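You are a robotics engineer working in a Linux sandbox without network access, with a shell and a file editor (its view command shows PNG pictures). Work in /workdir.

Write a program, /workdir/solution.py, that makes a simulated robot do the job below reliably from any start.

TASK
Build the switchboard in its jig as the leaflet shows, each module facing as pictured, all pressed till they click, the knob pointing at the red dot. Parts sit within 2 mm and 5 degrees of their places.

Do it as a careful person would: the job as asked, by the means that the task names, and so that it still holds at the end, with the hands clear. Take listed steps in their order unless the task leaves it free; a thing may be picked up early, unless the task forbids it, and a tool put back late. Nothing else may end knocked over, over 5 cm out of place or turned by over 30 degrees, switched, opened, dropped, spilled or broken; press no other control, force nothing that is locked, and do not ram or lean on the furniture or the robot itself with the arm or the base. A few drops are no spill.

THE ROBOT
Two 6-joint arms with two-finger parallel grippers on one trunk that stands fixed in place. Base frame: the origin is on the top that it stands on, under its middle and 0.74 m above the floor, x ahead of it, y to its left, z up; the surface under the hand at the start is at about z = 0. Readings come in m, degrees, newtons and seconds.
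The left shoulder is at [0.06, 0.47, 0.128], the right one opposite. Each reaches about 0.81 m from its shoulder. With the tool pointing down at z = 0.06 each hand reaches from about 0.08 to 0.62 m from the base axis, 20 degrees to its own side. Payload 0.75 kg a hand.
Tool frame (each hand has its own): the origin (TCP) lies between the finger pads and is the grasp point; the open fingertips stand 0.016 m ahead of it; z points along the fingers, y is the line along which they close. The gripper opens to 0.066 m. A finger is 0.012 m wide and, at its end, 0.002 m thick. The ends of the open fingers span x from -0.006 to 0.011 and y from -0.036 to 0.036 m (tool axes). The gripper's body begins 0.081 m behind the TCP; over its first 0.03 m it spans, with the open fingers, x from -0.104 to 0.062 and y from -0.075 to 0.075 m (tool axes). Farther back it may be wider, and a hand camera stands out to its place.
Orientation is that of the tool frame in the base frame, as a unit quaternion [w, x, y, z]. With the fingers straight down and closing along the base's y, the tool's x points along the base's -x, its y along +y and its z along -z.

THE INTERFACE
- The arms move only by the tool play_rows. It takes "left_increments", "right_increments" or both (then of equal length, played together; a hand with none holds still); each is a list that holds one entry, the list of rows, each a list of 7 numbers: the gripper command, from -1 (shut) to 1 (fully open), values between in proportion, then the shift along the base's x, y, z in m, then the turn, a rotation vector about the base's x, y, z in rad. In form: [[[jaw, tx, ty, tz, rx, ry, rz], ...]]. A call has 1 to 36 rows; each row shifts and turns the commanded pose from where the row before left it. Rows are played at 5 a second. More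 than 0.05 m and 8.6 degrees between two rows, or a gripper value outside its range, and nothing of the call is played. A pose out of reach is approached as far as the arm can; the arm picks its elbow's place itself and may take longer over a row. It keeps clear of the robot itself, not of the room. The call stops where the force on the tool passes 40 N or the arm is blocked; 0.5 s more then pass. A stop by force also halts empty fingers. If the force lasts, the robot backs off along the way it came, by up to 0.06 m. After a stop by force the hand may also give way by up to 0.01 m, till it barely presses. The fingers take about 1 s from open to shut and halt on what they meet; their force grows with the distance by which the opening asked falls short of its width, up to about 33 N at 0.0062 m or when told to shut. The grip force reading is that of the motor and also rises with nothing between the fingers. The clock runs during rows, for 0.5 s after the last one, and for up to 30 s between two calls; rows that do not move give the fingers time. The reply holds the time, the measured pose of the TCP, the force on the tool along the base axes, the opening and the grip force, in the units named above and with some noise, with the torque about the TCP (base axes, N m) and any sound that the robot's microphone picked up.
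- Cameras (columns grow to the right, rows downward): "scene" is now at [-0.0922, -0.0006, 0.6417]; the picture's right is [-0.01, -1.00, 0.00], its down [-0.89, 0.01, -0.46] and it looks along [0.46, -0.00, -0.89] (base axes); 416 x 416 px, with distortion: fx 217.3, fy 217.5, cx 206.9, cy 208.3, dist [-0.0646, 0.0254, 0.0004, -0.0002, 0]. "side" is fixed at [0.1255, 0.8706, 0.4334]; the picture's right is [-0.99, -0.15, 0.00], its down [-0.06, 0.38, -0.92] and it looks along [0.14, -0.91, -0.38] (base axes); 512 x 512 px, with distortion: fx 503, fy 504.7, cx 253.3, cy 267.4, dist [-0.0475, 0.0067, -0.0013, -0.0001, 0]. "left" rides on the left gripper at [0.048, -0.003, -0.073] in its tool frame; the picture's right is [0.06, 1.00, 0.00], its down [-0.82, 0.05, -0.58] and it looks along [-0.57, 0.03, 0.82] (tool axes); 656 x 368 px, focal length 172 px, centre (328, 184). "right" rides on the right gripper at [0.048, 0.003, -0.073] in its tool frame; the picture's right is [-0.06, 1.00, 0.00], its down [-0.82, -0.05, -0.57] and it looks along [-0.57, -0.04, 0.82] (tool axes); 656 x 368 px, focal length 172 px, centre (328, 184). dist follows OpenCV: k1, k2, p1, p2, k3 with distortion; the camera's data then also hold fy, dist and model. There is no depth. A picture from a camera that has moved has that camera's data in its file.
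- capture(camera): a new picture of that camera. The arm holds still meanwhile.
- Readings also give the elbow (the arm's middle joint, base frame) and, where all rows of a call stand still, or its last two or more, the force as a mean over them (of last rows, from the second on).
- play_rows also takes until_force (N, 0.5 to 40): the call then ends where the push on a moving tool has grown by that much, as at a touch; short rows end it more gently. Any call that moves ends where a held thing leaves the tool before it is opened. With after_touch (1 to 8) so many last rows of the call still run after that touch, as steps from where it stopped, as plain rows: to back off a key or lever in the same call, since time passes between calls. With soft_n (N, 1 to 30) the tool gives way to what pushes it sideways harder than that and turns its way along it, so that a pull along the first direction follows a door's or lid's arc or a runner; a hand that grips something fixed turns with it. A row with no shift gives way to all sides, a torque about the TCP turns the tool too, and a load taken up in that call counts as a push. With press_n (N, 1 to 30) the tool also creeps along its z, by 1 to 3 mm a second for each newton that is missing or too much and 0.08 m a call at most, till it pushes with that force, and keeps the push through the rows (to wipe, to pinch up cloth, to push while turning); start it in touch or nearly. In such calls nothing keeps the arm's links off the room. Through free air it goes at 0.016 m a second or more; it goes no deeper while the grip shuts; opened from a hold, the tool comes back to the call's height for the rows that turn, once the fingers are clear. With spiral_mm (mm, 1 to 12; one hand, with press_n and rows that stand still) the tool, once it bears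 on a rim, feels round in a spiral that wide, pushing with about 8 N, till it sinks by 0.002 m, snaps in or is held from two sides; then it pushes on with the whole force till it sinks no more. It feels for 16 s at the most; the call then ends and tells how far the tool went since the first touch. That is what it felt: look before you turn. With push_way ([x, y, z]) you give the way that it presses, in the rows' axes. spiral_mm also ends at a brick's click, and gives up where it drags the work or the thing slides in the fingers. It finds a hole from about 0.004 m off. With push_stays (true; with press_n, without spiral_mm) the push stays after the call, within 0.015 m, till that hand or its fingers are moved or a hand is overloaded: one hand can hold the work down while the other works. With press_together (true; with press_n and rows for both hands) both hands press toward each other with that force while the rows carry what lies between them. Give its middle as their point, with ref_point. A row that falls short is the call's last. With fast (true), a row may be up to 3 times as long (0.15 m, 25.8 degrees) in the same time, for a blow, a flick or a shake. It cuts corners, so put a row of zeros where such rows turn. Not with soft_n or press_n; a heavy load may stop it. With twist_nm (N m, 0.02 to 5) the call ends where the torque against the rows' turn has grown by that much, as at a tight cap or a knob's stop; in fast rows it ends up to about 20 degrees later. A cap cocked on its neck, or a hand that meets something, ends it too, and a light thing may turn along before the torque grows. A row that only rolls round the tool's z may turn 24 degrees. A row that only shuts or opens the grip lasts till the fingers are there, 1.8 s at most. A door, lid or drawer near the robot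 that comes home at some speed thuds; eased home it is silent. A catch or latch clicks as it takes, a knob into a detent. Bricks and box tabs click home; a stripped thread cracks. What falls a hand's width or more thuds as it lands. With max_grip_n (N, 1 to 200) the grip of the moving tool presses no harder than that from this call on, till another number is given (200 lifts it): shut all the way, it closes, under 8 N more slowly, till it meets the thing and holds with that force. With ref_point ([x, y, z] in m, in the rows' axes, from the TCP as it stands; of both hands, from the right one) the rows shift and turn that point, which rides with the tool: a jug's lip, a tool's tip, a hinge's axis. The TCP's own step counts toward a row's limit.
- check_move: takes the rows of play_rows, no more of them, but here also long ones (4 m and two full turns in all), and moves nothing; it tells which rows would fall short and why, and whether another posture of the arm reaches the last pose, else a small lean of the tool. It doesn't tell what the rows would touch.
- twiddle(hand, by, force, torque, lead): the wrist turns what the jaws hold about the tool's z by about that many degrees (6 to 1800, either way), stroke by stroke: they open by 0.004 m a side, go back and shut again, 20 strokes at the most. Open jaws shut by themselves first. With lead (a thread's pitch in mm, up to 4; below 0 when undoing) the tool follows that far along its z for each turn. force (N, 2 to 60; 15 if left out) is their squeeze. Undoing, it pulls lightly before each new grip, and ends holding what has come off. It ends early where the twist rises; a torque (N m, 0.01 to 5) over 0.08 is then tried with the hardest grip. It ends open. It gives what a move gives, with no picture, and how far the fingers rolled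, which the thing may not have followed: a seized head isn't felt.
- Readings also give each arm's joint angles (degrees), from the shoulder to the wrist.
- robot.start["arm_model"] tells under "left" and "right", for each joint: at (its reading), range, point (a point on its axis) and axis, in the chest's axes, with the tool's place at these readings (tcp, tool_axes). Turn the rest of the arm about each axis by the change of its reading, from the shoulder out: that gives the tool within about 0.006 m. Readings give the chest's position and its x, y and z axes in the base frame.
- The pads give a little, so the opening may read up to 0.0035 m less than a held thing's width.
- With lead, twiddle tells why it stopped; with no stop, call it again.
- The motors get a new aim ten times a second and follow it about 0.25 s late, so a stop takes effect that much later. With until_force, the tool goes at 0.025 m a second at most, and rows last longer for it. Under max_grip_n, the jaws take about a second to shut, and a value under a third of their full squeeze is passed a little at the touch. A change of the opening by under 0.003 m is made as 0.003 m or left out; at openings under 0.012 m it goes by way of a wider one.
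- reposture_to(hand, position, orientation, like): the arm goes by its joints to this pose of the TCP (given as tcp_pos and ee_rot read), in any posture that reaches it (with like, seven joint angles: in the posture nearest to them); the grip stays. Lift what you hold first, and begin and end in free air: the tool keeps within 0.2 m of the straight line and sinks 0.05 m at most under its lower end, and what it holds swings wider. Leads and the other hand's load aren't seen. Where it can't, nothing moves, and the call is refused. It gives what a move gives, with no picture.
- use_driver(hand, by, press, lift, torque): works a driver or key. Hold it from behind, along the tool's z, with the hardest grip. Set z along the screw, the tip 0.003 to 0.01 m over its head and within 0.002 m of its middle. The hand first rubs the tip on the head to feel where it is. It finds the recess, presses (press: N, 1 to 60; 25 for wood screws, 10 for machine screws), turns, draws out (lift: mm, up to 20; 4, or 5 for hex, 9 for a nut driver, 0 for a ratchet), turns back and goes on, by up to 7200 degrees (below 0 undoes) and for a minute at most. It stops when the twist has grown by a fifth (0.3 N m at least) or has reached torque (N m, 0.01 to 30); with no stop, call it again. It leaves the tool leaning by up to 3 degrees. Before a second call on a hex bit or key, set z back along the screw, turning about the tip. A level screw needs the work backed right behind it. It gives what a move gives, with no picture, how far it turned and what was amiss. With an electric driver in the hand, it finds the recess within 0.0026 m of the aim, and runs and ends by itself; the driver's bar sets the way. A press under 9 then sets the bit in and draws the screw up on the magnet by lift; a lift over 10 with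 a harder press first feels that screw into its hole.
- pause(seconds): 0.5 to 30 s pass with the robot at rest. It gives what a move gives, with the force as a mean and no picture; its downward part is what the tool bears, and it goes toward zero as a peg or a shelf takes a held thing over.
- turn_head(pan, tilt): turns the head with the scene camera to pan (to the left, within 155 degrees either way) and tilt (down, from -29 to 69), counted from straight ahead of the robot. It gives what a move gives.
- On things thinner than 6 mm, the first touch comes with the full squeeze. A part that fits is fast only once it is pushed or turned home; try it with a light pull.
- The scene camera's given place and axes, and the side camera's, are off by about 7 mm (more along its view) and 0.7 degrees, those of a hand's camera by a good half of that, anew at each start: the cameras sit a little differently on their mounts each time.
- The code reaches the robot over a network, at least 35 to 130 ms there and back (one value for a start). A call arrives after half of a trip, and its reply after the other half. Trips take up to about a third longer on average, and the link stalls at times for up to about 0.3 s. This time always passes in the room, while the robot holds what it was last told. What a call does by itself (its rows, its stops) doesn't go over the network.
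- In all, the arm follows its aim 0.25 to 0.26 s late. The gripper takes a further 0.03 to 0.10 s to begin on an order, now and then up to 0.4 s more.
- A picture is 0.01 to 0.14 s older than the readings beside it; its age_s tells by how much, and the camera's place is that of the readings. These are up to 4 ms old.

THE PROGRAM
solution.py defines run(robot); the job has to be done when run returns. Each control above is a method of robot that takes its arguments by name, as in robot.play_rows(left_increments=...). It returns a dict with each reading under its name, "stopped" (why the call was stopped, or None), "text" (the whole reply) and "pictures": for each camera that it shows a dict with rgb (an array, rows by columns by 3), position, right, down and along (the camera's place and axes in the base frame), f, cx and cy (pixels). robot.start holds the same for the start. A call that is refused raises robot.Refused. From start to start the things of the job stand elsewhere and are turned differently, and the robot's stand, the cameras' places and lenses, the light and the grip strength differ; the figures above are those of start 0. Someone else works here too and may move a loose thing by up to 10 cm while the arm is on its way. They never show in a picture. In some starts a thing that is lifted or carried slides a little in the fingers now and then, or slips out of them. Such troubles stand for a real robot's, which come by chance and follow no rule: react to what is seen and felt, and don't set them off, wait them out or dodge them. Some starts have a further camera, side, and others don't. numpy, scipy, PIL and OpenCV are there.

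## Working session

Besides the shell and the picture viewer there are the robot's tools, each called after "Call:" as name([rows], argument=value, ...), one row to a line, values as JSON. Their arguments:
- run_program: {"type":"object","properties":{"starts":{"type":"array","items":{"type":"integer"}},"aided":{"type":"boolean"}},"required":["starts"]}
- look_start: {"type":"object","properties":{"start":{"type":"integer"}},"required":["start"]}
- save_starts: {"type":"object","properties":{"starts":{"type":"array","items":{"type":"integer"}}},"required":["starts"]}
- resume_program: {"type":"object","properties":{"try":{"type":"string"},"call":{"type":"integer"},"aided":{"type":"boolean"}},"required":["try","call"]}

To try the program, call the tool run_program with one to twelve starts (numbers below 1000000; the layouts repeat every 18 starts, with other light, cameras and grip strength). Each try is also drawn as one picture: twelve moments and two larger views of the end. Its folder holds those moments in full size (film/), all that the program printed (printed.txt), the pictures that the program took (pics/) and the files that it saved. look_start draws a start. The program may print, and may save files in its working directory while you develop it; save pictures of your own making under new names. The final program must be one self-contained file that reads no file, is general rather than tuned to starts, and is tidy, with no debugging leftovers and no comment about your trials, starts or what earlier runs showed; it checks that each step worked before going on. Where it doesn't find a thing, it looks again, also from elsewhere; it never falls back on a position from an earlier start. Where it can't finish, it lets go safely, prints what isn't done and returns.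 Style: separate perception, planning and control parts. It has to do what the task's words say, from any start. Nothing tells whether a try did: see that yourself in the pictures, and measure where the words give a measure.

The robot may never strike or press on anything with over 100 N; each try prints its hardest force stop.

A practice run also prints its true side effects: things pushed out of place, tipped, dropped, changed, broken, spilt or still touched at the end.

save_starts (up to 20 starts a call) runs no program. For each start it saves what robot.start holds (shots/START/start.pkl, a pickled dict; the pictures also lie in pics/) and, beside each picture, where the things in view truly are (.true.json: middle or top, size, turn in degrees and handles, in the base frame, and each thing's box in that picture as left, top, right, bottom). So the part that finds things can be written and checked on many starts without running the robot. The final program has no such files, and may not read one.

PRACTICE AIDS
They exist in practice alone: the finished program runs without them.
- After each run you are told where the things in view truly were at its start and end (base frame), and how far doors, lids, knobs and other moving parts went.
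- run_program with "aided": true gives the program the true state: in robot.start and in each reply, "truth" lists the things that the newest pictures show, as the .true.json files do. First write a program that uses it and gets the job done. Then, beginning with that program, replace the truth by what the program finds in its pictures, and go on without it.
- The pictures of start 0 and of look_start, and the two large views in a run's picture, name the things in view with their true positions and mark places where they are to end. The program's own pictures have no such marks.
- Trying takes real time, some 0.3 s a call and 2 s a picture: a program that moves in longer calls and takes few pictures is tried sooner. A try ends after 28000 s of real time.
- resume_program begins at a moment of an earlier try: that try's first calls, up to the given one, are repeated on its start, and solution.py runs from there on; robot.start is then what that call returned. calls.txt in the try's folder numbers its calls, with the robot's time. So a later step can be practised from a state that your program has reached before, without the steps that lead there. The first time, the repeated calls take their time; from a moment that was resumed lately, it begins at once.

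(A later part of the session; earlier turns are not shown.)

```bash
cd /workdir && cat src/d_vision.py src/f_chain.py
```

```text
# ======================================================================================
# Perception: cameras and the fitting of shapes to the edges in a picture
# ======================================================================================

class View:
    """A picture with the pose (x right, y down, z along) and the lens of its camera."""

    def __init__(self, picture, frame=None):
        self.rgb = np.asarray(picture["rgb"], np.float32)
        axes = np.array([picture["right"], picture["down"], picture["along"]], float).T
        stated = pose(picture["position"], Rotation.from_matrix(axes).as_matrix())
        self.frame = stated if frame is None else frame
        self.focal = np.array([picture["f"], picture.get("fy", picture["f"])], float)
        self.middle = np.array([picture["cx"], picture["cy"]], float) - 0.5
        self.distortion = np.array(picture.get("dist", np.zeros(5)), float)
        self.hidden = np.zeros(self.rgb.shape[:2], np.uint8)
        self.eye = self.frame[:3, 3]

    @cached_property
    def tints(self):
        """Red and blue against green, and brightness, as logarithms relative to the green table."""
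        image = np.log(cv2.GaussianBlur(self.rgb, (0, 0), 0.6) + 8)
        hue, brightness = image[..., [0, 2]] - image[..., [1]], image.mean(axis=2)
        table_hue = TABLE_HUE
        for tolerance in (0.22, 0.15):
            table = (np.linalg.norm(hue - table_hue, axis=2) < tolerance) & (self.hidden == 0) & (brightness > 3.3)
            table_hue = np.median(hue[table], axis=0) if table.any() else table_hue
        usual = np.median(brightness[table] if table.any() else brightness)
        total, weight = (cv2.GaussianBlur(np.float32(table * layer), (0, 0), 15) for layer in (brightness, 1))
        return np.float32(np.dstack([hue - table_hue, brightness - (total + 0.02 * usual) / (weight + 0.02)]))

    def project(self, points):
        local = (np.asarray(points) - self.eye) @ self.frame[:3, :3]
        flat = local[..., :2] / np.maximum(local[..., 2:], 1e-4)
        if self.distortion.any():
            k1, k2, p1, p2, k3 = self.distortion
            x, y = flat[..., 0], flat[..., 1]
            r2 = np.minimum(x * x + y * y, 4.0)
            gain = 1 + r2 * (k1 + r2 * (k2 + r2 * k3))
            flat = np.stack([x * gain + 2 * p1 * x * y + p2 * (r2 + 2 * x * x),
                             y * gain + 2 * p2 * x * y + p1 * (r2 + 2 * y * y)], axis=-1)
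        return flat * self.focal + self.middle

    def rays(self, pixels):
        flat = (np.asarray(pixels, float).reshape(-1, 2) - self.middle) / self.focal
        if self.distortion.any():
            flat = cv2.undistortPoints(flat[:, None], np.eye(3), self.distortion)[:, 0]
        return unit(np.c_[flat, np.ones(len(flat))]) @ self.frame[:3, :3].T

    def sample(self, pixels, image=None):
        """Colours at an array of pixel positions whose last axis is (column, row)."""
        image = self.rgb if image is None else image
        where = pixels.reshape(len(pixels), -1, 2).astype(np.float32)
        values = cv2.remap(image, where, None, cv2.INTER_LINEAR, borderMode=cv2.BORDER_REPLICATE)
        return values.reshape(pixels.shape[:-1] + image.shape[2:])

    def tints_at(self, points):
        """The tints seen at an array of points, and which of the points are in sight."""
        pixels = self.project(points)
        return self.sample(pixels, self.tints), self.shows(pixels)

    def shows(self, pixels, margin=2):
        """Which pixel positions lie in the picture and are not hidden by the fingers."""
        rows, columns = self.hidden.shape
        u, v = np.round(pixels[..., 0]), np.round(pixels[..., 1])
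        inside = (u >= margin) & (u < columns - margin) & (v >= margin) & (v < rows - margin)
        u, v = np.clip(u, 0, columns - 1).astype(int), np.clip(v, 0, rows - 1).astype(int)
        return inside & (self.hidden[v, u] == 0)


def shade(normal_z):
    """How bright a face looks under light from above, by the upward part of its normal."""
    return 0.58 + 0.42 * np.clip(normal_z, -0.3, 1)


def trace(eye, rays, things):
    """Distance, paint and upward part of the normal of what the rays meet; a miss is the table."""
    distance = np.full(len(rays), np.inf)
    paint, upward = np.full(len(rays), TABLE), np.ones(len(rays))
    for shape, frame in things:
        reach, face = shape.cast(carry(inverse(frame), eye), rays @ frame[:3, :3])
        nearer = reach < distance
        distance[nearer] = reach[nearer]
        paint[nearer] = shape.face_paint[face[nearer]]
        upward[nearer] = shape.normals[face[nearer]] @ frame[2, :3]
    return distance, paint, upward


class Outline:
    """The edge samples of a shape that a view should show as clean steps in colour.

    Where shade may turn a step round, and all over a shape in the hand's shadow, any step will do.
    """

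    def __init__(self, view, shape, frame, others=(), shadowed=False):
        points, facing = shape.edge_points(carry(inverse(frame), view.eye))
        pixels = view.project(carry(frame, points))
        index = np.flatnonzero(facing & view.shows(pixels))
        self.index, self.points, self.tangents = index, points[index], shape.tangents[index]
        if len(index) == 0:
            return
        pixels, across = self.in_picture(view, frame)
        offsets = np.array([-1.8, -0.7, 0.0, 0.7, 1.8])
        probes = pixels[:, None] + offsets[:, None] * across[:, None]
        distance, paint, upward = trace(view.eye, view.rays(probes), [(shape, frame), *others])
        colour = (PAINT_COLOURS[paint] * shade(upward)[:, None]).reshape(len(index), len(offsets), 3)
        behind = distance.reshape(len(index), -1) - np.linalg.norm(carry(frame, self.points) - view.eye, axis=1)[:, None]
        in_sight = behind[:, 2] > -1.0 * MM - 2 * shape.fillets[index, 0]
        paint = paint.reshape(len(index), -1)
        if shadowed:
            paint[behind > 8 * MM], colour[behind > 8 * MM] = TABLE, PAINT_COLOURS[TABLE]
        self.contrast = colour[:, -1] - colour[:, 0]
        dimmed = colour * np.where(upward > 0.6, 1, 0.4).reshape(len(index), -1, 1)
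        either_way = shadowed | (np.sum(unit(self.contrast) * unit(dimmed[:, -1] - dimmed[:, 0]), axis=1) < 0.3)
        step = np.linalg.norm(self.contrast, axis=1)
        mixed = (np.linalg.norm(colour[:, 0] - colour[:, 1], axis=1)
                 + np.linalg.norm(colour[:, 3] - colour[:, 4], axis=1))
        keep = in_sight & (step > 20) & (mixed < 0.6 * step)
        keep &= view.shows(probes).all(axis=1)
        self.certainty = (np.minimum(step / 80, 1) * np.where(paint[:, 0] == paint[:, -1], 0.3, 1))[keep]
        self.index, self.points = self.index[keep], self.points[keep]
        self.tangents, self.contrast, self.either_way = self.tangents[keep], self.contrast[keep], either_way[keep]

    def __len__(self):
        return len(self.points)

    def in_picture(self, view, frame):
        """The samples' pixel positions and the directions across their edges."""
        pixels = view.project(carry(frame, self.points))
        along = unit(view.project(carry(frame, self.points + 0.2 * MM * self.tangents)) - pixels)
        return pixels, np.c_[-along[:, 1], along[:, 0]]

    def search(self, view, frame, reach):
        """How far across each sample the picture's matching edge lies, and how clear it is."""
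        pixels, across = self.in_picture(view, frame)
        steps = np.arange(-reach - 1.5, reach + 1.51, 0.5)
        along = np.c_[across[:, 1], -across[:, 0]]
        line = pixels[:, None] + steps[:, None] * across[:, None]
        colours = sum(view.sample(line + side * along[:, None]) for side in (-1, 0, 1)) / 3
        change = colours[:, 4:] + colours[:, 3:-1] - colours[:, 1:-3] - colours[:, :-4]
        steps = steps[2:-2]
        alike = np.maximum(np.sum(unit(change) * unit(self.contrast)[:, None], axis=2), self.either_way[:, None])
        response = np.linalg.norm(change, axis=2) * alike ** 2 * view.shows(line[:, 2:-2], margin=0)
        expected = np.minimum(np.linalg.norm(self.contrast, axis=1), np.where(self.either_way, 60, np.inf))
        is_peak = (response[:, 1:-1] >= response[:, :-2]) & (response[:, 1:-1] > response[:, 2:])
        clarity = response[:, 1:-1] / (response[:, 1:-1] + 0.3 * expected[:, None] + 4)
        merit = is_peak * clarity * np.exp(-0.5 * (steps[1:-1] / reach) ** 2)
        best, rows = merit.argmax(axis=1), np.arange(len(pixels))
        before, at, after = (response[rows, best + k] for k in range(3))
        fraction = 0.5 * (before - after) / np.minimum(before - 2 * at + after, -1e-6)
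        offset = steps[best + 1] + 0.5 * np.clip(fraction, -0.5, 0.5)
        return offset, np.where(merit[rows, best] > 0, clarity[rows, best], 0.0)

    def slopes(self, view, frame):
        """How each sample moves across its edge, in pixels, with a shift and turn of the shape."""
        pixels, across = self.in_picture(view, frame)
        world = carry(frame, self.points)
        by_shift = np.stack([np.sum((view.project(world + 1e-5 * axis) - pixels) * across, axis=1)
                             for axis in np.eye(3)], axis=1) / 1e-5
        return np.c_[by_shift, np.cross(world - frame[:3, 3], by_shift)]


class Fit:
    """A fitted pose, its information matrix and the share of the outline that agrees with it."""

    def __init__(self, frame, information=np.zeros((6, 6)), agreement=0.0, count=0):
        self.frame, self.information, self.agreement, self.count = frame, information, agreement, count
        self.evidence = count * (agreement - 0.4)


def fit_edges(view, shape, guess, doubt, others=(), reaches=(8, 5, 3, 2), shadowed=False):
    """Moves the shape from the guess, within its doubt (a covariance), onto the picture's edges."""
    frame, prior = guess, np.linalg.inv(doubt)
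    fit = Fit(guess)
    for reach in reaches:
        outline = Outline(view, shape, frame, others, shadowed)
        if len(outline) < 8:
            return Fit(guess)
        for _ in range(2):
            offset, clarity = outline.search(view, frame, reach)
            slopes = outline.slopes(view, frame)
            back, step = difference(guess, frame), np.zeros(6)
            worth = clarity ** 2 / 0.4 ** 2 * min(1.0, 60 / len(outline))
            for scale in np.geomspace(reach, max(0.5, reach / 4), 5):
                weight = worth / (1 + ((offset - slopes @ step) / scale) ** 2) ** 2
                information = slopes.T @ (weight[:, None] * slopes)
                step = np.linalg.solve(information + prior, slopes.T @ (weight * offset) + prior @ back)
            frame = moved(frame, step)
        agrees = (np.abs(offset - slopes @ step) < 0.9) & (clarity > 0.35)
        fit = Fit(frame, information, float(np.average(agrees, weights=outline.certainty)), outline.certainty.sum())
    return fit


def spread(shift, tilt, yaw=None, height=None):
    """The covariance of a pose from its standard deviations."""
    yaw, height = tilt if yaw is None else yaw, shift if height is None else height
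    return np.diag(np.square([shift, shift, height, tilt, tilt, yaw]))


def hide_fingers(view, tool, opening):
    """Marks the pixels behind the fingers of the hand that carries the camera."""
    for prism in finger_prisms(opening) + knuckle_prisms(opening):
        corners = np.clip(view.project(carry(tool, prism.corners)), -5000, 5000)
        cv2.fillConvexPoly(view.hidden, cv2.convexHull(np.round(corners).astype(np.int32)), 1)
    view.hidden = cv2.dilate(view.hidden, np.ones((5, 5), np.uint8))


def find_mount(picture, stated_mount, opening):
    """Where a hand camera truly sits in its tool frame, judged by the outline of the fingers."""
    view = View(picture, stated_mount)
    fingers = Shape(finger_prisms(opening), 1.5)
    fingers.keep_edges(fingers.points[:, 2] > np.where(fingers.points[:, 0] < 0, -22, -12) * MM)
    fits = [fit_edges(view, fingers, pose((x * MM, y * MM, 0)), spread(6 * MM, 0.15 * DEG), reaches=(10, 7, 4, 2))
            for x in (0, -4, 4) for y in (0, -4, 4)]
    best = max(fits, key=lambda fit: fit.agreement)
    return inverse(best.frame) @ stated_mount, best.agreement
# ======================================================================================
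# Kinematics: the arms as drawn, and as the hand cameras show them to be
# ======================================================================================

def spin(axis, angles):
    """Rotation matrices about the x, y or z axis (0, 1, 2) for an array of angles."""
    angles = np.asarray(angles, float)
    i, j = (axis + 1) % 3, (axis + 2) % 3
    matrices = np.zeros(angles.shape + (3, 3))
    matrices[..., axis, axis] = 1
    matrices[..., i, i] = matrices[..., j, j] = np.cos(angles)
    matrices[..., j, i], matrices[..., i, j] = np.sin(angles), -np.sin(angles)
    return matrices


class Chain:
    """One arm. Its joints: heading, shoulder, elbow, forearm roll, wrist pitch and wrist roll."""

    def __init__(self, start, side):
        model = start["arm_model"][side]
        points = np.array(model["point"] + [model["tcp"]]) + start["chest position"]
        self.shoulder = points[1]
        self.upper, self.fore, self.hand = (length(points[j] - points[i]) for i, j in ((1, 3), (3, 5), (5, 7)))
        outward, inward = 62, 75
        self.lowest = np.array([-(inward if side == "left" else outward), -175, 23, -110, 20, -167]) * DEG
        self.highest = np.array([outward if side == "left" else inward, -13, 158, 110, 119, 167]) * DEG

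    def margins(self, joints):
        """How far each joint is from the nearer end of its range; negative beyond it."""
        return np.minimum(joints - self.lowest, self.highest - joints)

    def links(self, joints):
        """The upper arm and the forearm as vectors, and the tool's rotation, for arrays of joints."""
        q = np.moveaxis(joints, -1, 0)
        upper = spin(2, q[0]) @ spin(1, q[1])
        fore = upper @ spin(1, q[2])
        tool = fore @ spin(0, q[3]) @ spin(1, q[4]) @ spin(0, q[5]) @ spin(1, np.pi / 2)
        return self.upper * upper[..., 0], self.fore * fore[..., 0], tool

    def forward(self, joints):
        upper, fore, tool = self.links(joints)
        return pose(self.shoulder + upper + fore + self.hand * tool[..., 2], tool)

    def solve(self, frames):
        """The joints for tool poses, elbow up; a pose out of reach gives a straight elbow."""
        wrist = frames[..., :3, 3] - self.hand * frames[..., :3, 2] - self.shoulder
        heading = np.arctan2(wrist[..., 1], wrist[..., 0])
        out, up = np.hypot(wrist[..., 0], wrist[..., 1]), wrist[..., 2]
        cosine = (out ** 2 + up ** 2 - self.upper ** 2 - self.fore ** 2) / (2 * self.upper * self.fore)
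        elbow = np.arccos(np.clip(cosine, -1, 1))
        shoulder = -np.arctan2(up, out) - np.arctan2(self.fore * np.sin(elbow), self.upper + self.fore * np.cos(elbow))
        rest = spin(1, -shoulder - elbow) @ spin(2, -heading) @ frames[..., :3, :3] @ spin(1, -np.pi / 2)
        return np.stack([heading, shoulder, elbow, np.arctan2(rest[..., 1, 0], -rest[..., 2, 0]),
                         np.arccos(np.clip(rest[..., 0, 0], -1, 1)),
                         np.arctan2(rest[..., 0, 1], rest[..., 0, 2])], axis=-1)

    def tip_slopes(self, joints):
        """How the fingertips shift and turn with each joint."""
        return difference(self.forward(joints + 1e-5 * np.eye(6)) @ PINCH, self.forward(joints) @ PINCH) / 1e-5

    def loads(self, joints):
        """The torque of the arm's weight about each joint, as a share of the most it can be."""
        q = np.moveaxis(joints, -1, 0)
        slope = q[1] + q[2]
        hand = np.cos(slope) * np.cos(q[4]) - np.sin(slope) * np.sin(q[4]) * np.cos(q[3])
        elbow = 0.85 * np.cos(slope) + 0.15 * hand
        pitch = np.cos(slope) * np.cos(q[4]) * np.cos(q[3]) - np.sin(slope) * np.sin(q[4])
        roll = -np.cos(slope) * np.sin(q[4]) * np.sin(q[3])
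        return np.stack([0 * slope, 0.58 * np.cos(q[1]) + 0.42 * elbow, elbow, roll, pitch, 0 * slope], axis=-1)


class ArmModel:
    """Turns an arm's readings into the true pose of its tool, learning from what its camera sees."""

    DOUBT = np.r_[np.full(6, 3 * DEG), np.full(4, 2 * DEG), np.full(6, 8 * MM), np.full(2, 0.5 * DEG)]

    def __init__(self, chain):
        self.chain = chain
        self.errors = np.zeros(len(self.DOUBT))
        self.sightings = []

    def _parts(self, errors):
        """Zero errors of the joints, their bending under load, the base's and the tool's offset."""
        return errors[:6], np.r_[0, errors[6:10], 0], errors[10:13], pose(errors[13:16], turn([*errors[16:], 0]))

    def tool(self, joints, errors=None):
        zero, bending, base, tip = self._parts(self.errors if errors is None else errors)
        return pose(base) @ self.chain.forward(joints + zero + bending * self.chain.loads(joints)) @ tip

    def joints(self, tools):
        zero, bending, base, tip = self._parts(self.errors)
        joints = self.chain.solve(pose(-base) @ tools @ inverse(tip)) - zero
        return joints - bending * self.chain.loads(joints - bending * self.chain.loads(joints))

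    def learn(self, joints, in_tool, expected, doubt):
        """Takes in that a thing seen at in_tool should stand at expected, within a covariance."""
        self.sightings.append((joints, in_tool, expected, np.linalg.inv(np.linalg.cholesky(doubt))))
        joints, in_tool, expected, whitening = (np.array(column) for column in zip(*self.sightings))

        def misfit(errors):
            return np.einsum("nij,nj->ni", whitening, difference(self.tool(joints, errors) @ in_tool, expected))

        for _ in range(3):
            now = misfit(self.errors)
            trust = np.repeat(1 / (1 + np.sum(now ** 2, axis=1) / 25), 6)
            slopes = np.array([(misfit(self.errors + 1e-3 * step) - now).ravel() / 1e-3
                               for step in np.diag(self.DOUBT)])
            pull = (slopes * trust) @ now.ravel() + self.errors / self.DOUBT
            self.errors -= self.DOUBT * np.linalg.solve((slopes * trust) @ slopes.T + np.eye(len(pull)), pull)
```

```bash
cd /workdir && cat src/b_shape.py; cat tmp/dev.py; cat b.sh build.py; cat tmp/sn.py tmp/ed.py tmp/p1.py
```

```text
# ======================================================================================
# Shapes: things are sets of painted convex prisms
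# ======================================================================================

# A paint's colour; its tint (see View.tints) facing up and in shade; how far these tints stray.
PAINTS = {
    "table": ((58, 100, 80), (0.04, 0.01, -0.05), (0.04, 0.01, -0.05), (0.14, 0.06, 0.30)),
    "white": ((185, 190, 186), (0.40, 0.13, 1.00), (0.35, 0.10, 0.50), (0.10, 0.06, 0.30)),
    "dark": ((40, 42, 48), (0.34, 0.18, -0.50), (0.22, 0.08, -1.20), (0.13, 0.08, 0.30)),
    "red": ((135, 35, 35), (1.60, 0.10, -0.10), (1.50, 0.03, -0.70), (0.35, 0.15, 0.45)),
    "grey": ((108, 116, 126), (0.36, 0.20, 0.30), (0.10, 0.11, -0.80), (0.08, 0.05, 0.30)),
    "cream": ((200, 192, 150), (0.48, -0.06, 0.70), (0.32, -0.20, -0.40), (0.08, 0.06, 0.25)),
    "wood": ((140, 108, 62), (0.64, -0.24, 0.15), (0.73, -0.55, -0.50), (0.10, 0.14, 0.30)),
    "blue": ((42, 68, 120), (0.18, 0.47, 0.05), (0.30, 0.35, -0.80), (0.14, 0.10, 0.30)),
    "finger": ((12, 13, 13), (0.30, 0.10, -1.30), (0.30, 0.10, -1.30), (0.20, 0.10, 0.40)),
}
PAINT_INDEX = {name: index for index, name in enumerate(PAINTS)}
PAINT_COLOURS, LIT_TINTS, SHADED_TINTS, TINT_SPREADS = (np.array(column) for column in zip(*PAINTS.values()))
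TABLE, WHITE, RED = (PAINT_INDEX[name] for name in ("table", "white", "red"))
TABLE_HUE, MOST_COLOUR_CAST = np.array([-0.48, -0.17]), np.array([0.16, 0.08, 0.6])


class Prism:
    """A convex solid between two outlines (anticlockwise, in mm) at heights zs, with round edges."""

    def __init__(self, lower, upper, zs, paint, fillet=0.0, frame=np.eye(4)):
        count = len(lower)
        rings = [np.c_[outline, np.full(count, z)] for outline, z in zip((lower, upper), zs)]
        self.corners = carry(frame, np.vstack(rings) * MM)
        self.paint = PAINT_INDEX[paint]
        self.fillet = fillet * MM
        sides = [(i, (i + 1) % count) for i in range(count)]
        self.faces = [[i, j, j + count, i + count] for i, j in sides]
        self.faces += [list(range(count))[::-1], list(range(count, 2 * count))]
        first = self.corners[[face[:3] for face in self.faces]]
        self.normals = unit(np.cross(first[:, 1] - first[:, 0], first[:, 2] - first[:, 1]))
        self.offsets = np.sum(self.normals * first[:, 0], axis=1)
        self.edges = []
        for i, j in sides:
            self.edges += [(i, j, i, count), (i + count, j + count, i, count + 1), (j, j + count, i, j)]

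    def placed(self, frame):
        other = copy(self)
        other.corners, other.normals = carry(frame, self.corners), self.normals @ frame[:3, :3].T
        other.offsets = self.offsets + other.normals @ frame[:3, 3]
        return other

    def distance(self, points):
        """About how far outside an array of points lies; negative inside."""
        beyond = points @ self.normals.T - self.offsets
        return np.linalg.norm(np.maximum(beyond, 0), axis=-1) + np.minimum(beyond.max(axis=-1), 0)

    def hides(self, eye, points, margin):
        """Which points the prism, grown by a margin, covers as seen from the eye."""
        slope = (points - eye) @ self.normals.T
        reach = (self.offsets + margin - self.normals @ eye) / np.where(slope == 0, 1e-12, slope)
        return np.where(slope < 0, reach, 0).max(axis=-1) < np.where(slope < 0, np.inf, reach).min(axis=-1)


def rectangle(xs, ys):
    (x0, x1), (y0, y1) = sorted(xs), sorted(ys)
    return [(x0, y0), (x1, y0), (x1, y1), (x0, y1)]


def box(xs, ys, zs, paint, fillet=0.0, frame=np.eye(4)):
    return Prism(rectangle(xs, ys), rectangle(xs, ys), zs, paint, fillet, frame)


def disc(centre, diameter, zs, paint, sides=10, fillet=0.0):
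    angles = np.arange(sides) * 2 * np.pi / sides
    radius = diameter / 2 / np.cos(np.pi / sides)
    outline = np.c_[np.cos(angles), np.sin(angles)] * radius + centre
    return Prism(outline, outline, zs, paint, fillet)


def span(size):
    return -size / 2, size / 2


def beam(start, end, width):
    """A square bar of a width in mm between two points."""
    along = unit(np.subtract(end, start))
    across = unit(np.cross(along, X if abs(along[0]) < 0.9 else Y))
    frame = pose(start, np.c_[across, np.cross(along, across), along])
    return box(span(width), span(width), (0, length(np.subtract(end, start)) / MM), "dark", frame=frame)


class Shape:
    """Prisms joined into one rigid thing, with points sampled along all their edges."""

    def __init__(self, prisms, spacing=2.0):
        self.prisms = prisms
        self.normals = np.vstack([prism.normals for prism in prisms])
        self.offsets = np.concatenate([prism.offsets for prism in prisms])
        self.first_face = np.cumsum([0] + [len(prism.normals) for prism in prisms])[:-1]
        self.face_paint = np.concatenate([np.full(len(p.normals), p.paint) for p in prisms])
        self.corners = np.vstack([prism.corners for prism in prisms])
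        self.centre, self.half = (self.corners.min(0) + self.corners.max(0)) / 2, np.ptp(self.corners, axis=0) / 2
        self.radius = np.linalg.norm(self.corners - self.centre, axis=1).max()
        self.hull = box(*np.c_[self.corners.min(0), self.corners.max(0)] / MM, "dark")
        samples = []
        for prism in prisms:
            for i, j, left, right in prism.edges:
                edge = prism.corners[j] - prism.corners[i]
                if length(edge) < 0.4 * MM:
                    continue
                count = max(1, round(length(edge) / (spacing * MM)))
                for share in (np.arange(count) + 0.5) / count:
                    samples.append(np.r_[prism.corners[i] + share * edge, unit(edge),
                                         prism.normals[left], prism.normals[right], prism.fillet])
        self.points, self.tangents, self.left, self.right, self.fillets = np.split(
            np.array(samples), [3, 6, 9, 12], axis=1)

    def keep_edges(self, wanted):
        self.points, self.tangents, self.left, self.right, self.fillets = (
            column[wanted] for column in (self.points, self.tangents, self.left, self.right, self.fillets))

    def cast(self, origin, rays):
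        """For unit rays from one origin: the distance to the shape (inf: a miss), the face hit."""
        distance, face = np.full(len(rays), np.inf), np.zeros(len(rays), int)
        towards = self.centre - origin
        near = np.flatnonzero(towards @ towards - (rays @ towards) ** 2 < self.radius ** 2)
        if len(near) == 0:
            return distance, face
        slope = rays[near] @ self.normals.T
        slope[np.abs(slope) < 1e-12] = 1e-12
        reach = (self.offsets - self.normals @ origin) / slope
        entering = np.where(slope < 0, reach, -np.inf)
        enter = np.maximum.reduceat(entering, self.first_face, axis=1)
        leave = np.minimum.reduceat(np.where(slope > 0, reach, np.inf), self.first_face, axis=1)
        distance[near] = np.where((enter < leave) & (enter > 0), enter, np.inf).min(axis=1)
        face[near] = np.argmax(entering == distance[near, None], axis=1)
        return distance, face

    def edge_points(self, eye):
        """Where the edge samples appear from the eye, allowing for the rounding; which face it."""
        sight = eye - self.points
        left_seen = np.sum(self.left * sight, axis=1) > 0
        right_seen = np.sum(self.right * sight, axis=1) > 0
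        outward = unit(self.left + self.right)
        grazing = unit(np.cross(self.tangents, sight))
        grazing *= np.sign(np.sum(grazing * outward, axis=1, keepdims=True))
        bulge = np.where((left_seen & right_seen)[:, None], outward, grazing)
        inset = outward / np.sum(outward * self.left, axis=1, keepdims=True)
        return self.points + self.fillets * (bulge - inset), left_seen | right_seen
import traceback, os
REPLAY = globals().get('REPLAY')
_dbg = {'R': None, 'f': None, 'clock': 0}
def mmdeg(d): return np.r_[d[:3]*1000, np.degrees(d[3:])].round(1)
def dbg(*a):
    R = _dbg['R']; n = sum(e[0] != 'note' for e in R.log) - 1
    c = [e[2]["clock"] for e in R.log[-12:] if isinstance(e[2], dict) and "clock" in e[2]]
    print(f'#{n} {c[-1] if c else 0:.0f}s', *a, file=_dbg['f'], flush=True)
def _wrap(owner, name, before=None, after=None):
    old = owner[name] if isinstance(owner, dict) else getattr(owner, name)
    static = not isinstance(owner, dict) and isinstance(owner.__dict__[name], staticmethod)
    def new(*a, **k):
        if before: before(*a, **k)
        r = old(*a, **k)
        if after: after(r, *a, **k)
        return r
    if isinstance(owner, dict): owner[name] = new
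    else: setattr(owner, name, staticmethod(new) if static else new)
def _fr(f): return f'({f[0,3]:.3f},{f[1,3]:.3f},{f[2,3]:.3f}) {rest_of(f)} y{np.degrees(yaw_of(f)):.0f}'
def _shot(view, tag, things): _dbg['R'].note('fit', view.frame, tag, things)
def _after_refit(r, view, part, *a, **k):
    dbg('   refit', part.kind, '->', None if r is None else f'{r.kind} {r.score:.2f} {mmdeg(difference(r.frame, part.frame))}')
    _shot(view, 'refit' if r else 'FAIL', [((r or part).kind, (r or part).frame)])
def _after_rec(r, view, kinds, place, *a, **k):
    dbg('   recognise', place[:2].round(3), '->', None if r is None else f'{r.kind} {r.score:.2f} {_fr(r.frame)}')
    _shot(view, 'rec', [(r.kind, r.frame)] if r else [])
_wrap(globals(), 'refit', after=_after_refit)
def _after_held(r, view, part, tool, *a, **k):
    pinch = tool @ PINCH
    dbg('   held', part.kind, '->', None if r is None else f'{r.score:.2f} slip {mmdeg(difference(inverse(pinch) @ r.frame @ inverse(part.frame) @ pinch, np.eye(4)))}')
    _shot(view, 'refit' if r else 'FAIL', [((r or part).kind, (r or part).frame)])
_wrap(globals(), 'refit_held', after=_after_held)
_wrap(globals(), 'recognise', after=_after_rec)
_wrap(globals(), 'find_mount', after=lambda r, *a: dbg('mount', round(r[1], 2), mmdeg(difference(r[0], a[1]))))
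_wrap(globals(), 'find_jig_closely', after=lambda r, v, g, **k: (dbg('  jig', round(r.agreement, 2), mmdeg(difference(r.frame, g))), _shot(v, 'jig', [('jig', r.frame)])))
_wrap(Scout, 'find_jig', after=lambda r, s: dbg('jig', _fr(s.bench.jig.frame), [(p.kind, _fr(p.frame)) for p in s.bench.loose]))
_wrap(Scout, '_take_in', after=lambda r, s, v: dbg('specks', [(k.kinds[0][:2], *k.middle[:2].round(2).tolist(), round(k.score, 2)) for k in s.bench.specks if k.score > .1]))
_wrap(Scout, '_examine', before=lambda s, v, k: dbg('examine', k.kinds[0], k.middle[:2].round(3), round(k.score, 2)))
_wrap(Scout, 'sight', after=lambda r, s, arm, board: dbg('   sight board', mmdeg(difference(r, board)), *(('part in board', mmdeg(difference(inverse(r) @ arm.part.frame, np.eye(4)))) if arm.part else ())))
_wrap(Scout, 'sight_laid', after=lambda r, s, arm, part, board: dbg('   laid in board', mmdeg(difference(inverse(s.bench.jig.frame) @ part.frame, np.eye(4)))))
_wrap(Fitter, 'secure', after=lambda r, s, part, seat: dbg('SECURED', part.kind))
def _after_nudge(r, arm, target): dbg('      step nudge err', mmdeg(difference(inverse(_dbg['board']) @ arm.tool @ PINCH, inverse(_dbg['board']) @ target @ PINCH)), arm.force)
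_wrap(Arm, 'nudge', after=_after_nudge)
_wrap(Fitter, 'pick', before=lambda s, arm, part, g: dbg('PICK', arm.side, part.kind, _fr(part.frame), f'lean {np.degrees(np.arccos(min(1, -(part.frame @ g.tool)[2, 2]))):.0f} w{g.width * 1000:.0f}'))
_wrap(Fitter, 'put_down', before=lambda s, arm, f: dbg('PUT', arm.side, arm.part.kind, _fr(f)))
_wrap(Fitter, 'seat', before=lambda s, arm, f: dbg('SEAT', arm.side, arm.part.kind))
_wrap(Fitter, '_press', before=lambda s, kind, seat: dbg(' PRESS', kind, 'owed', s.bench.clicks_owed()))
_wrap(Fitter, '_push', after=lambda r, arm, home, *a: dbg('  pushed', mmdeg(difference(arm.tool, home)), arm.force, 'clicks', arm.clicks, 'pops', arm.pops))
_wrap(Fitter, '_let_go', before=lambda arm, o: dbg('  let go', _fr(arm.tool @ inverse(arm.grasp.tool)), arm.force))
_wrap(Arm, 'set_jaw', after=lambda r, arm, o, **k: dbg(f'  jaw {o * 1000:.0f} -> {arm.opening * 1000:.1f}'))
_wrap(Job, '_recover', before=lambda s: dbg('!!! MISHAP', traceback.format_exc().strip().splitlines()[-1], [l.split()[-1] for l in traceback.format_exc().splitlines() if l.startswith('  File') and not l.endswith('new')]))
_plain_run = run
def run(robot):
    np.set_printoptions(suppress=True, linewidth=200, precision=3)
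    R = _dbg['R'] = Recorder(robot, *(REPLAY or ())); _dbg['f'] = open(globals().get('DBG', 'dbg.txt'), 'w')
    try: _plain_run(R)
    except BaseException: dbg(traceback.format_exc()); raise
    finally:
        dbg('END', f'cpu {time.process_time():.0f}s')
        if 'DBG' not in globals(): R.save()
def _after_follow(r, arm, path, **k):
    if _dbg.get('entering') and arm.part:
        b = _dbg['board']; p = inverse(b) @ arm.tool @ inverse(arm.grasp.tool); t = inverse(b) @ np.array(path)[-1] @ inverse(arm.grasp.tool)
        dbg('      step', len(path), 'to z', round(t[2, 3] * 1000, 1), 'err', mmdeg(difference(p, t))[:5], arm.force)
_wrap(Arm, 'follow', after=_after_follow)
_wrap(Fitter, '_enter', before=lambda s, arm, ib, b: _dbg.update(entering=True, board=b), after=lambda *a: _dbg.update(entering=False))
_wrap(Scout, 'sight', after=lambda r, *a: _dbg.update(board=r))
_wrap(Job, '_recover', before=lambda s: _dbg.update(entering=False))

# ---- snapshots of the job's state before each move
import io, sys, types
_mod = sys.modules['sol'] = types.ModuleType('sol')
for _n, _c in list(globals().items()):
    if isinstance(_c, type) and _n in 'Job Bench Arm Driver Scout Fitter Chain ArmModel Part Speck Prism Shape Grasp'.split():
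        _c.__module__ = 'sol'; setattr(_mod, _n, _c)
class _P(pickle.Pickler):
    def persistent_id(s, o): return 'robot' if isinstance(o, Recorder) else None
class _U(pickle.Unpickler):
    def persistent_load(s, i): return _dbg['R']
_snaps = {}
def _snap(job, *a):
    f = io.BytesIO(); _P(f).dump(job); _snaps[sum(e[0] != 'note' for e in _dbg['R'].log) - 1] = f.getvalue()
def load_snap(name, call): return _U(io.BytesIO(pickle.load(open(f'/workdir/runs/{name}/snap.pkl', 'rb'))[call])).load()
_wrap(Job, '_move', before=_snap)
_replay_run = run
def run(robot):
    global _plain_run, REPLAY
    if REPLAY and 'DBG' not in globals():
        name, call = REPLAY; REPLAY = None
        def _plain_run(R):
            R.log = [e for e in pickle.load(open(f'/workdir/runs/{name}/log.pkl', 'rb')) if e[0] != 'note'][:call + 1]
            job = load_snap(name, call)
            if 'experiment' in globals(): return experiment(job)
            try:
                for kind, x, z in STEPS[len(job.bench.fitted):]:
                    job._persist(job._fit, kind, job.bench.jig.frame @ pose((x * MM, 0, z * MM)))
            except Unfinished as reason: print('Not done', reason)
            job.stand_back()
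    try: _replay_run(robot)
    finally: pickle.dump(_snaps, open(f'/workdir/runs/{REPLAY[0]}/snap.pkl' if REPLAY else 'snap.pkl', 'wb'))
#!/bin/bash
# b.sh [run call [experiment.py]] : development build; with arguments, for resume_program from a snapshot
cd /workdir
if [ -n "$1" ]; then echo "REPLAY=('$1',$2)" > tmp/replay.py; else echo "REPLAY=None" > tmp/replay.py; fi
python3 build.py tmp/rec.py tmp/replay.py tmp/dev.py $3 && python3 -c "import ast;ast.parse(open('solution.py').read())"
import sys,glob
# build.py [extra files...]  -> solution.py
names=sorted(glob.glob('/workdir/src/*.py'))+sys.argv[1:]
open('/workdir/solution.py','w').write('\n\n'.join(open(n).read() for n in names))
# from sn import *: the current sources with dev helpers; load_snap(run, call)
import sys,glob,os
os.chdir('/workdir'); DBG='/dev/null'
for _f in sorted(glob.glob('/workdir/src/*.py'))+['/workdir/tmp/rec.py','/workdir/tmp/dev.py']: exec(compile(open(_f).read(),_f,'exec'),globals())
np.set_printoptions(suppress=True,linewidth=200,precision=3)
VERB=[0]
def dbg(*a):
    if VERB[0]: print(*a)
def _shot(*a): pass
def log_of(run): return [e for e in pickle.load(open(f'/workdir/runs/{run}/log.pkl','rb')) if e[0]!='note']
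def snaps_of(run): return list(pickle.load(open(f'/workdir/runs/{run}/snap.pkl','rb')))
fr=_fr
def sub(f,a,b,n=1):
    f='/workdir/src/'+f if '/' not in f else f
    s=open(f).read(); assert s.count(a)>=1,(f,a); assert n==0 or s.count(a)==1,('many',f,a); open(f,'w').write(s.replace(a,b))
def between(f,a,b,new):
    f='/workdir/src/'+f if '/' not in f else f
    s=open(f).read(); i=s.index(a); j=s.index(b,i+len(a)) if b else len(s); open(f,'w').write(s[:i]+new+s[j:])
import sys,time; sys.path.insert(0,'/workdir/tmp')
from c1 import *
class Fake:
    def __init__(s,st): s.start=st
def world(s,rng,jit=0):
    st=pickle.load(open(f'/workdir/shots/{s}/start.pkl','rb')); v=View(st['pictures']['scene'])
    B=Bench([Arm(Fake(st),sd) for sd in ('left','right')])
    jig=find_large(v,'jig',(.28,0,0),.35); B.set_jig(jig,find_leaflet(v,jig.frame)); B.places=TopView(v,[]).table_places(.03)
    E=[]
    for t in truths(s):
        if KIND.get(t['name']) in('grid','plate'): E.append(find_large(v,KIND[t['name']],(.25,0,0),.55).frame[:2,3]-t['centre'][:2])
    E=np.mean(E,0)
    for t in truths(s):
        t['centre'][:2]+=E
        if t['name'] in KIND:
            k=KIND[t['name']]; rest='upright' if t['tilt']<40 else rng.choice(['left side','right side'])
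            B.loose.append(Part(k,resting(k,rest,np.r_[t['centre'][:2],0],np.array([t['yaw']*DEG+jit*rng.uniform(0,7)]))[0]))
    for a in B.arms: park(a)
    return B
def park(a): a.joints=a.model.joints(pose(a.chain.shoulder*(1,1,0)+(.25,0,.26),DOWN)); a.parked=True
def drive(B,a,goal,opening,part=None,g=None):
    for o in B.arms:
        if o is not a: park(o)
    a.parked=False
    p=B.room(a,part).route(goal,opening,None if part is None else part_balls(part.shape,inverse(g.tool)))
    a.joints=a.model.joints(goal)
    return 'NOROUTE' if p is None else len(p)
if __name__=='__main__':
  for s in map(int,sys.argv[2:]):
    rng=np.random.default_rng(s+int(sys.argv[1])*100); B=world(s,rng,int(sys.argv[1])>0); t0=time.time(); out=f'{s} jig {B.jig.frame[:2,3]} cal {[len(calibration_poses(B.room(a),B.jig.frame)) for a in B.arms]} looks {sum(look_pose([B.room(a) for a in B.arms],p.middle*(1,1,0)) is not None for p in B.loose)}:'
    for kind,x,z in STEPS:
        seat=B.jig.frame@pose((x*MM,0,z*MM)); part=min((p for p in B.loose if p.kind==kind),key=lambda p:length(p.middle-B.jig.middle)); out+=f' | {kind[:3]}'
        for n in range(5):
            c=MovePlanner(B,part,seat).first_grasp()
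            if c is None: out+=' NOGRASP'; break
            a,g=c; r1=drive(B,a,part.frame@g.tool@pose(-STANDOFF*Z),g.opening); a.joints=a.model.joints(B.room(a).raised(part.frame@g.tool,LIFT))
            lean=np.degrees(np.arccos(min(1,-(part.frame@g.tool)[2,2])))
            T=MovePlanner(B,part,seat).destination(a,g)
            if T is None: out+=' NODEST'; break
            fin=np.allclose(T[:3,3],seat[:3,3])
            r2=drive(B,a,B.room(a).raised(T@g.tool,CARRYING_HEIGHT-T[2,3] if fin else LIFT),g.width,part,g); part.frame=T
            out+=f' {a.side[0]}{lean:.0f}({r1},{r2})'
            if fin: break
            a.joints=a.model.joints(T@g.tool@pose(-STANDOFF*Z))
        B.add_fitted(part,seat)
    print(out,f'{time.time()-t0:.0f}s',flush=True)
```

```bash
cd /workdir/tmp && cat b4.py && cat q2.py && cat c1.py | head -30 && cat q3.py
```

```text
from b3 import *
rows=[]
for run in sorted(glob.glob('runs/025*/board.pkl')):
    run=run.split('/')[1]; o=[]
    for h in board_records(run):
        sh=copy(h['shape']); p=sh.points/MM
        if h['fitted']: sh.keep_edges((np.abs(p[:,1])>24)|(np.abs(p[:,0])>106)|(p[:,2]>GRID_TOP-1))
        f=fit_edges(h['view'],h['shape'],h['board'],spread(4*MM,1*DEG),h['oth'],(9,6,4,2))
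        g=fit_edges(h['view'],sh,h['board'],spread(4*MM,1*DEG),h['oth'],(9,6,4,2))
        k=fit_edges(h['view'],sh,h['board'],spread(4*MM,1*DEG),h['oth'],(9,6,4,2),shadowed=True)
        pin=h['tool']@PINCH
        d=lambda a,b: np.abs(mmdeg(difference(inverse(a)@pin,inverse(b)@pin))[:3]).max()
        rows.append((f.agreement,g.agreement,k.agreement,d(f.frame,g.frame),d(f.frame,k.frame),h['res'] is None))
        if min(f.agreement,g.agreement)<.62 or d(f.frame,g.frame)>.7: print(run,h['call'],h['held'],len(h['fitted']),np.round(rows[-1],2),round(g.count),mmdeg(difference(g.frame,h['board'])))
rows=np.array(rows); print(np.percentile(rows[rows[:,5]==0],[5,25,50,75,95],axis=0))
# feasibility of tool orientations round hard parts
from p1 import *
def table(B,part,opening=0.058):
    for arm in B.arms:
        room=B.room(arm,part); out=[]
        mid=part.middle
        for lean in (0,15,25,35,45,55,62,70):
            row=[]
            for az in range(0,360,15):
                R=turn(turn(Z*az*DEG)@Y*lean*DEG)@spin(2,np.arange(0,360,10)*DEG)@DOWN   # wrist lies towards az
                tools=pose(mid,R)@inverse(PINCH)
                j=arm.model.joints(tools); reach=np.isfinite(strain(arm.chain.margins(j)))
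                level=np.abs(tools[:,2,1])<0.26
                c=room.cost(tools,opening)+room.cost(tools@pose(-0.03*Z),opening)
                row.append('#' if (np.isfinite(c)&level).any() else '+' if np.isfinite(c).any() else 'c' if reach.any() else '.')
            out.append(f'{lean:2d} '+''.join(row))
        yield arm.side,out
for s,near in ((7,(.01,-.33)),(6,(.03,-.12)),(8,(.05,-.14)),(8,(.13,-.08)),(14,(-.01,.16)),(14,(.05,.29)),(16,(.06,-.3)),(16,(.14,-.08)),(2,(.08,-.11))):
    B=world(s,np.random.default_rng(0)); part=min(B.loose,key=lambda p:length(p.middle[:2]-near))
    print(s,part.kind,part.middle.round(3),rest_of(part.frame),round(yaw_of(part.frame)/DEG))
    T=dict(table(B,part))
    for a,b in zip(T['left'],T['right']): print('   ',a,'  ',b)
import sys; sys.path.insert(0,'/workdir/tmp')
from dv import *
import json
def truths(s):
    T={}
    for f in sorted(glob.glob(f'/workdir/shots/{s}/pics/*.true.json')):
        for t in json.load(open(f))['things']: T[(t['name'],tuple(t['centre']))]=t
    return list(T.values())
def guesses(t):
    x,y,z=t['centre']; yaw=t['yaw']*DEG
    if t['tilt']>40: return [lying(x,y,yaw+k*np.pi,sd) for sd in (1,-1) for k in (0,)]
    return [flat_pose(x,y,0,yaw)]
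if __name__=='__main__':
    ims=[]
    for s in range(18):
        st=pickle.load(open(f'shots/{s}/start.pkl','rb'))
        ims.append(st['pictures']['scene']['rgb'][70:400:,20:396,::-1])
    sheet([cv2.resize(i,None,fx=.68,fy=.68,interpolation=cv2.INTER_AREA) for i in ims],6)
from sn import *
import re
for run in sorted(sum((glob.glob(f'runs/{a}*/log.pkl') for a in sys.argv[1:]),[])):
    run=run.split('/')[1]; L=log_of(run)
    for n,e in enumerate(L):
        r=e[2]
        if e[0]=='play_rows' and isinstance(r,dict) and (r['stopped'] or 'out of reach' in r['text']):
            side=[k for k in e[1] if 'increments' in k][0].split('_')[0]
            t=r['text']; i=t.find('out of reach'); 
            print(run[-7:],n,side,len(e[1][side+'_increments'][0]),np.round(r[side+'_joint angles']).astype(int)[[0,1,3,4,5,6]],np.round(r[side+'_tcp_pos'],2),np.round(r[side+'_force']),str(r['stopped'])[:90],'|',t[max(0,i-30):i+130].replace('\n',' ') if i>=0 else '')
        elif isinstance(r,str): print(run,n,'REFUSED',r[:200])
```

```bash
cd /workdir && grep -h "left the\|MISHAP" runs/025_start{23,31,35}/dbg.txt | cut -c1-220; for r in 23 31 35; do grep -n "left" runs/025_start$r/calls.txt | grep -i "held\|thing" | cut -c1-250; done; sed -n 1,12p runs/025_start23/calls.txt | cut -c1-250
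```

```text
#53 98s !!! MISHAP <run_path>.Mishap: the left arm was stopped ['_persist', '_fit', '_move', 'seat', 'travel', '_drive', 'follow_joints', '_send']
#150 252s !!! MISHAP <run_path>.Mishap: the left arm was stopped ['_persist', '_fit', '_move', 'put_down', 'travel', '_drive', 'follow_joints', '_send']
#360 644s !!! MISHAP <run_path>.Mishap: the left arm fell short ['_persist', '_fit', '_move', 'find', '_inspect_next', 'travel', '_drive', 'follow_joints', '_send']
#447 834s !!! MISHAP <run_path>.Mishap: the right arm fell short ['_persist', '_fit', '_move', 'find', '_inspect_next', 'travel', '_drive', 'follow_joints', '_send']
#90 157s !!! MISHAP <run_path>.Mishap: the pilot is not where it was ['_persist', '_fit', '_move', 'pick', 'track']
#418 676s !!! MISHAP <run_path>.Mishap: the right arm was stopped ['_persist', '_fit', '_move', 'seat', '_enter', 'go', 'follow', 'follow_joints', '_send']
#469 784s !!! MISHAP <run_path>.Mishap: the right arm fell short ['_persist', '_fit', '_move', 'find', '_inspect_next', 'travel', '_drive', 'follow_joints', '_send']
#481 807s !!! MISHAP <run_path>.Mishap: the plate is not where it was ['_persist', '_fit', '_move', 'pick', 'track']
#487 824s !!! MISHAP <run_path>.Mishap: the plate is not where it was ['_persist', '_fit', '_move', 'pick', 'track']
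#504 862s !!! MISHAP <run_path>.Mishap: the plate is not held fit for seating ['_persist', '_fit', '_move', 'seat', '_enter', '_sight_held']
#57 97s !!! MISHAP <run_path>.Mishap: the left arm was stopped ['_persist', '_fit', '_move', 'seat', 'travel', '_drive', 'follow_joints', '_send']
1 2.6 s play_rows
2 6.3 s play_rows
3 7.4 s turn_head
4 7.5 s capture
5 12.6 s play_rows
6 12.7 s capture
7 15.3 s play_rows
8 15.4 s capture
9 17.7 s play_rows
10 17.8 s capture
11 21.5 s play_rows
12 21.6 s capture
```

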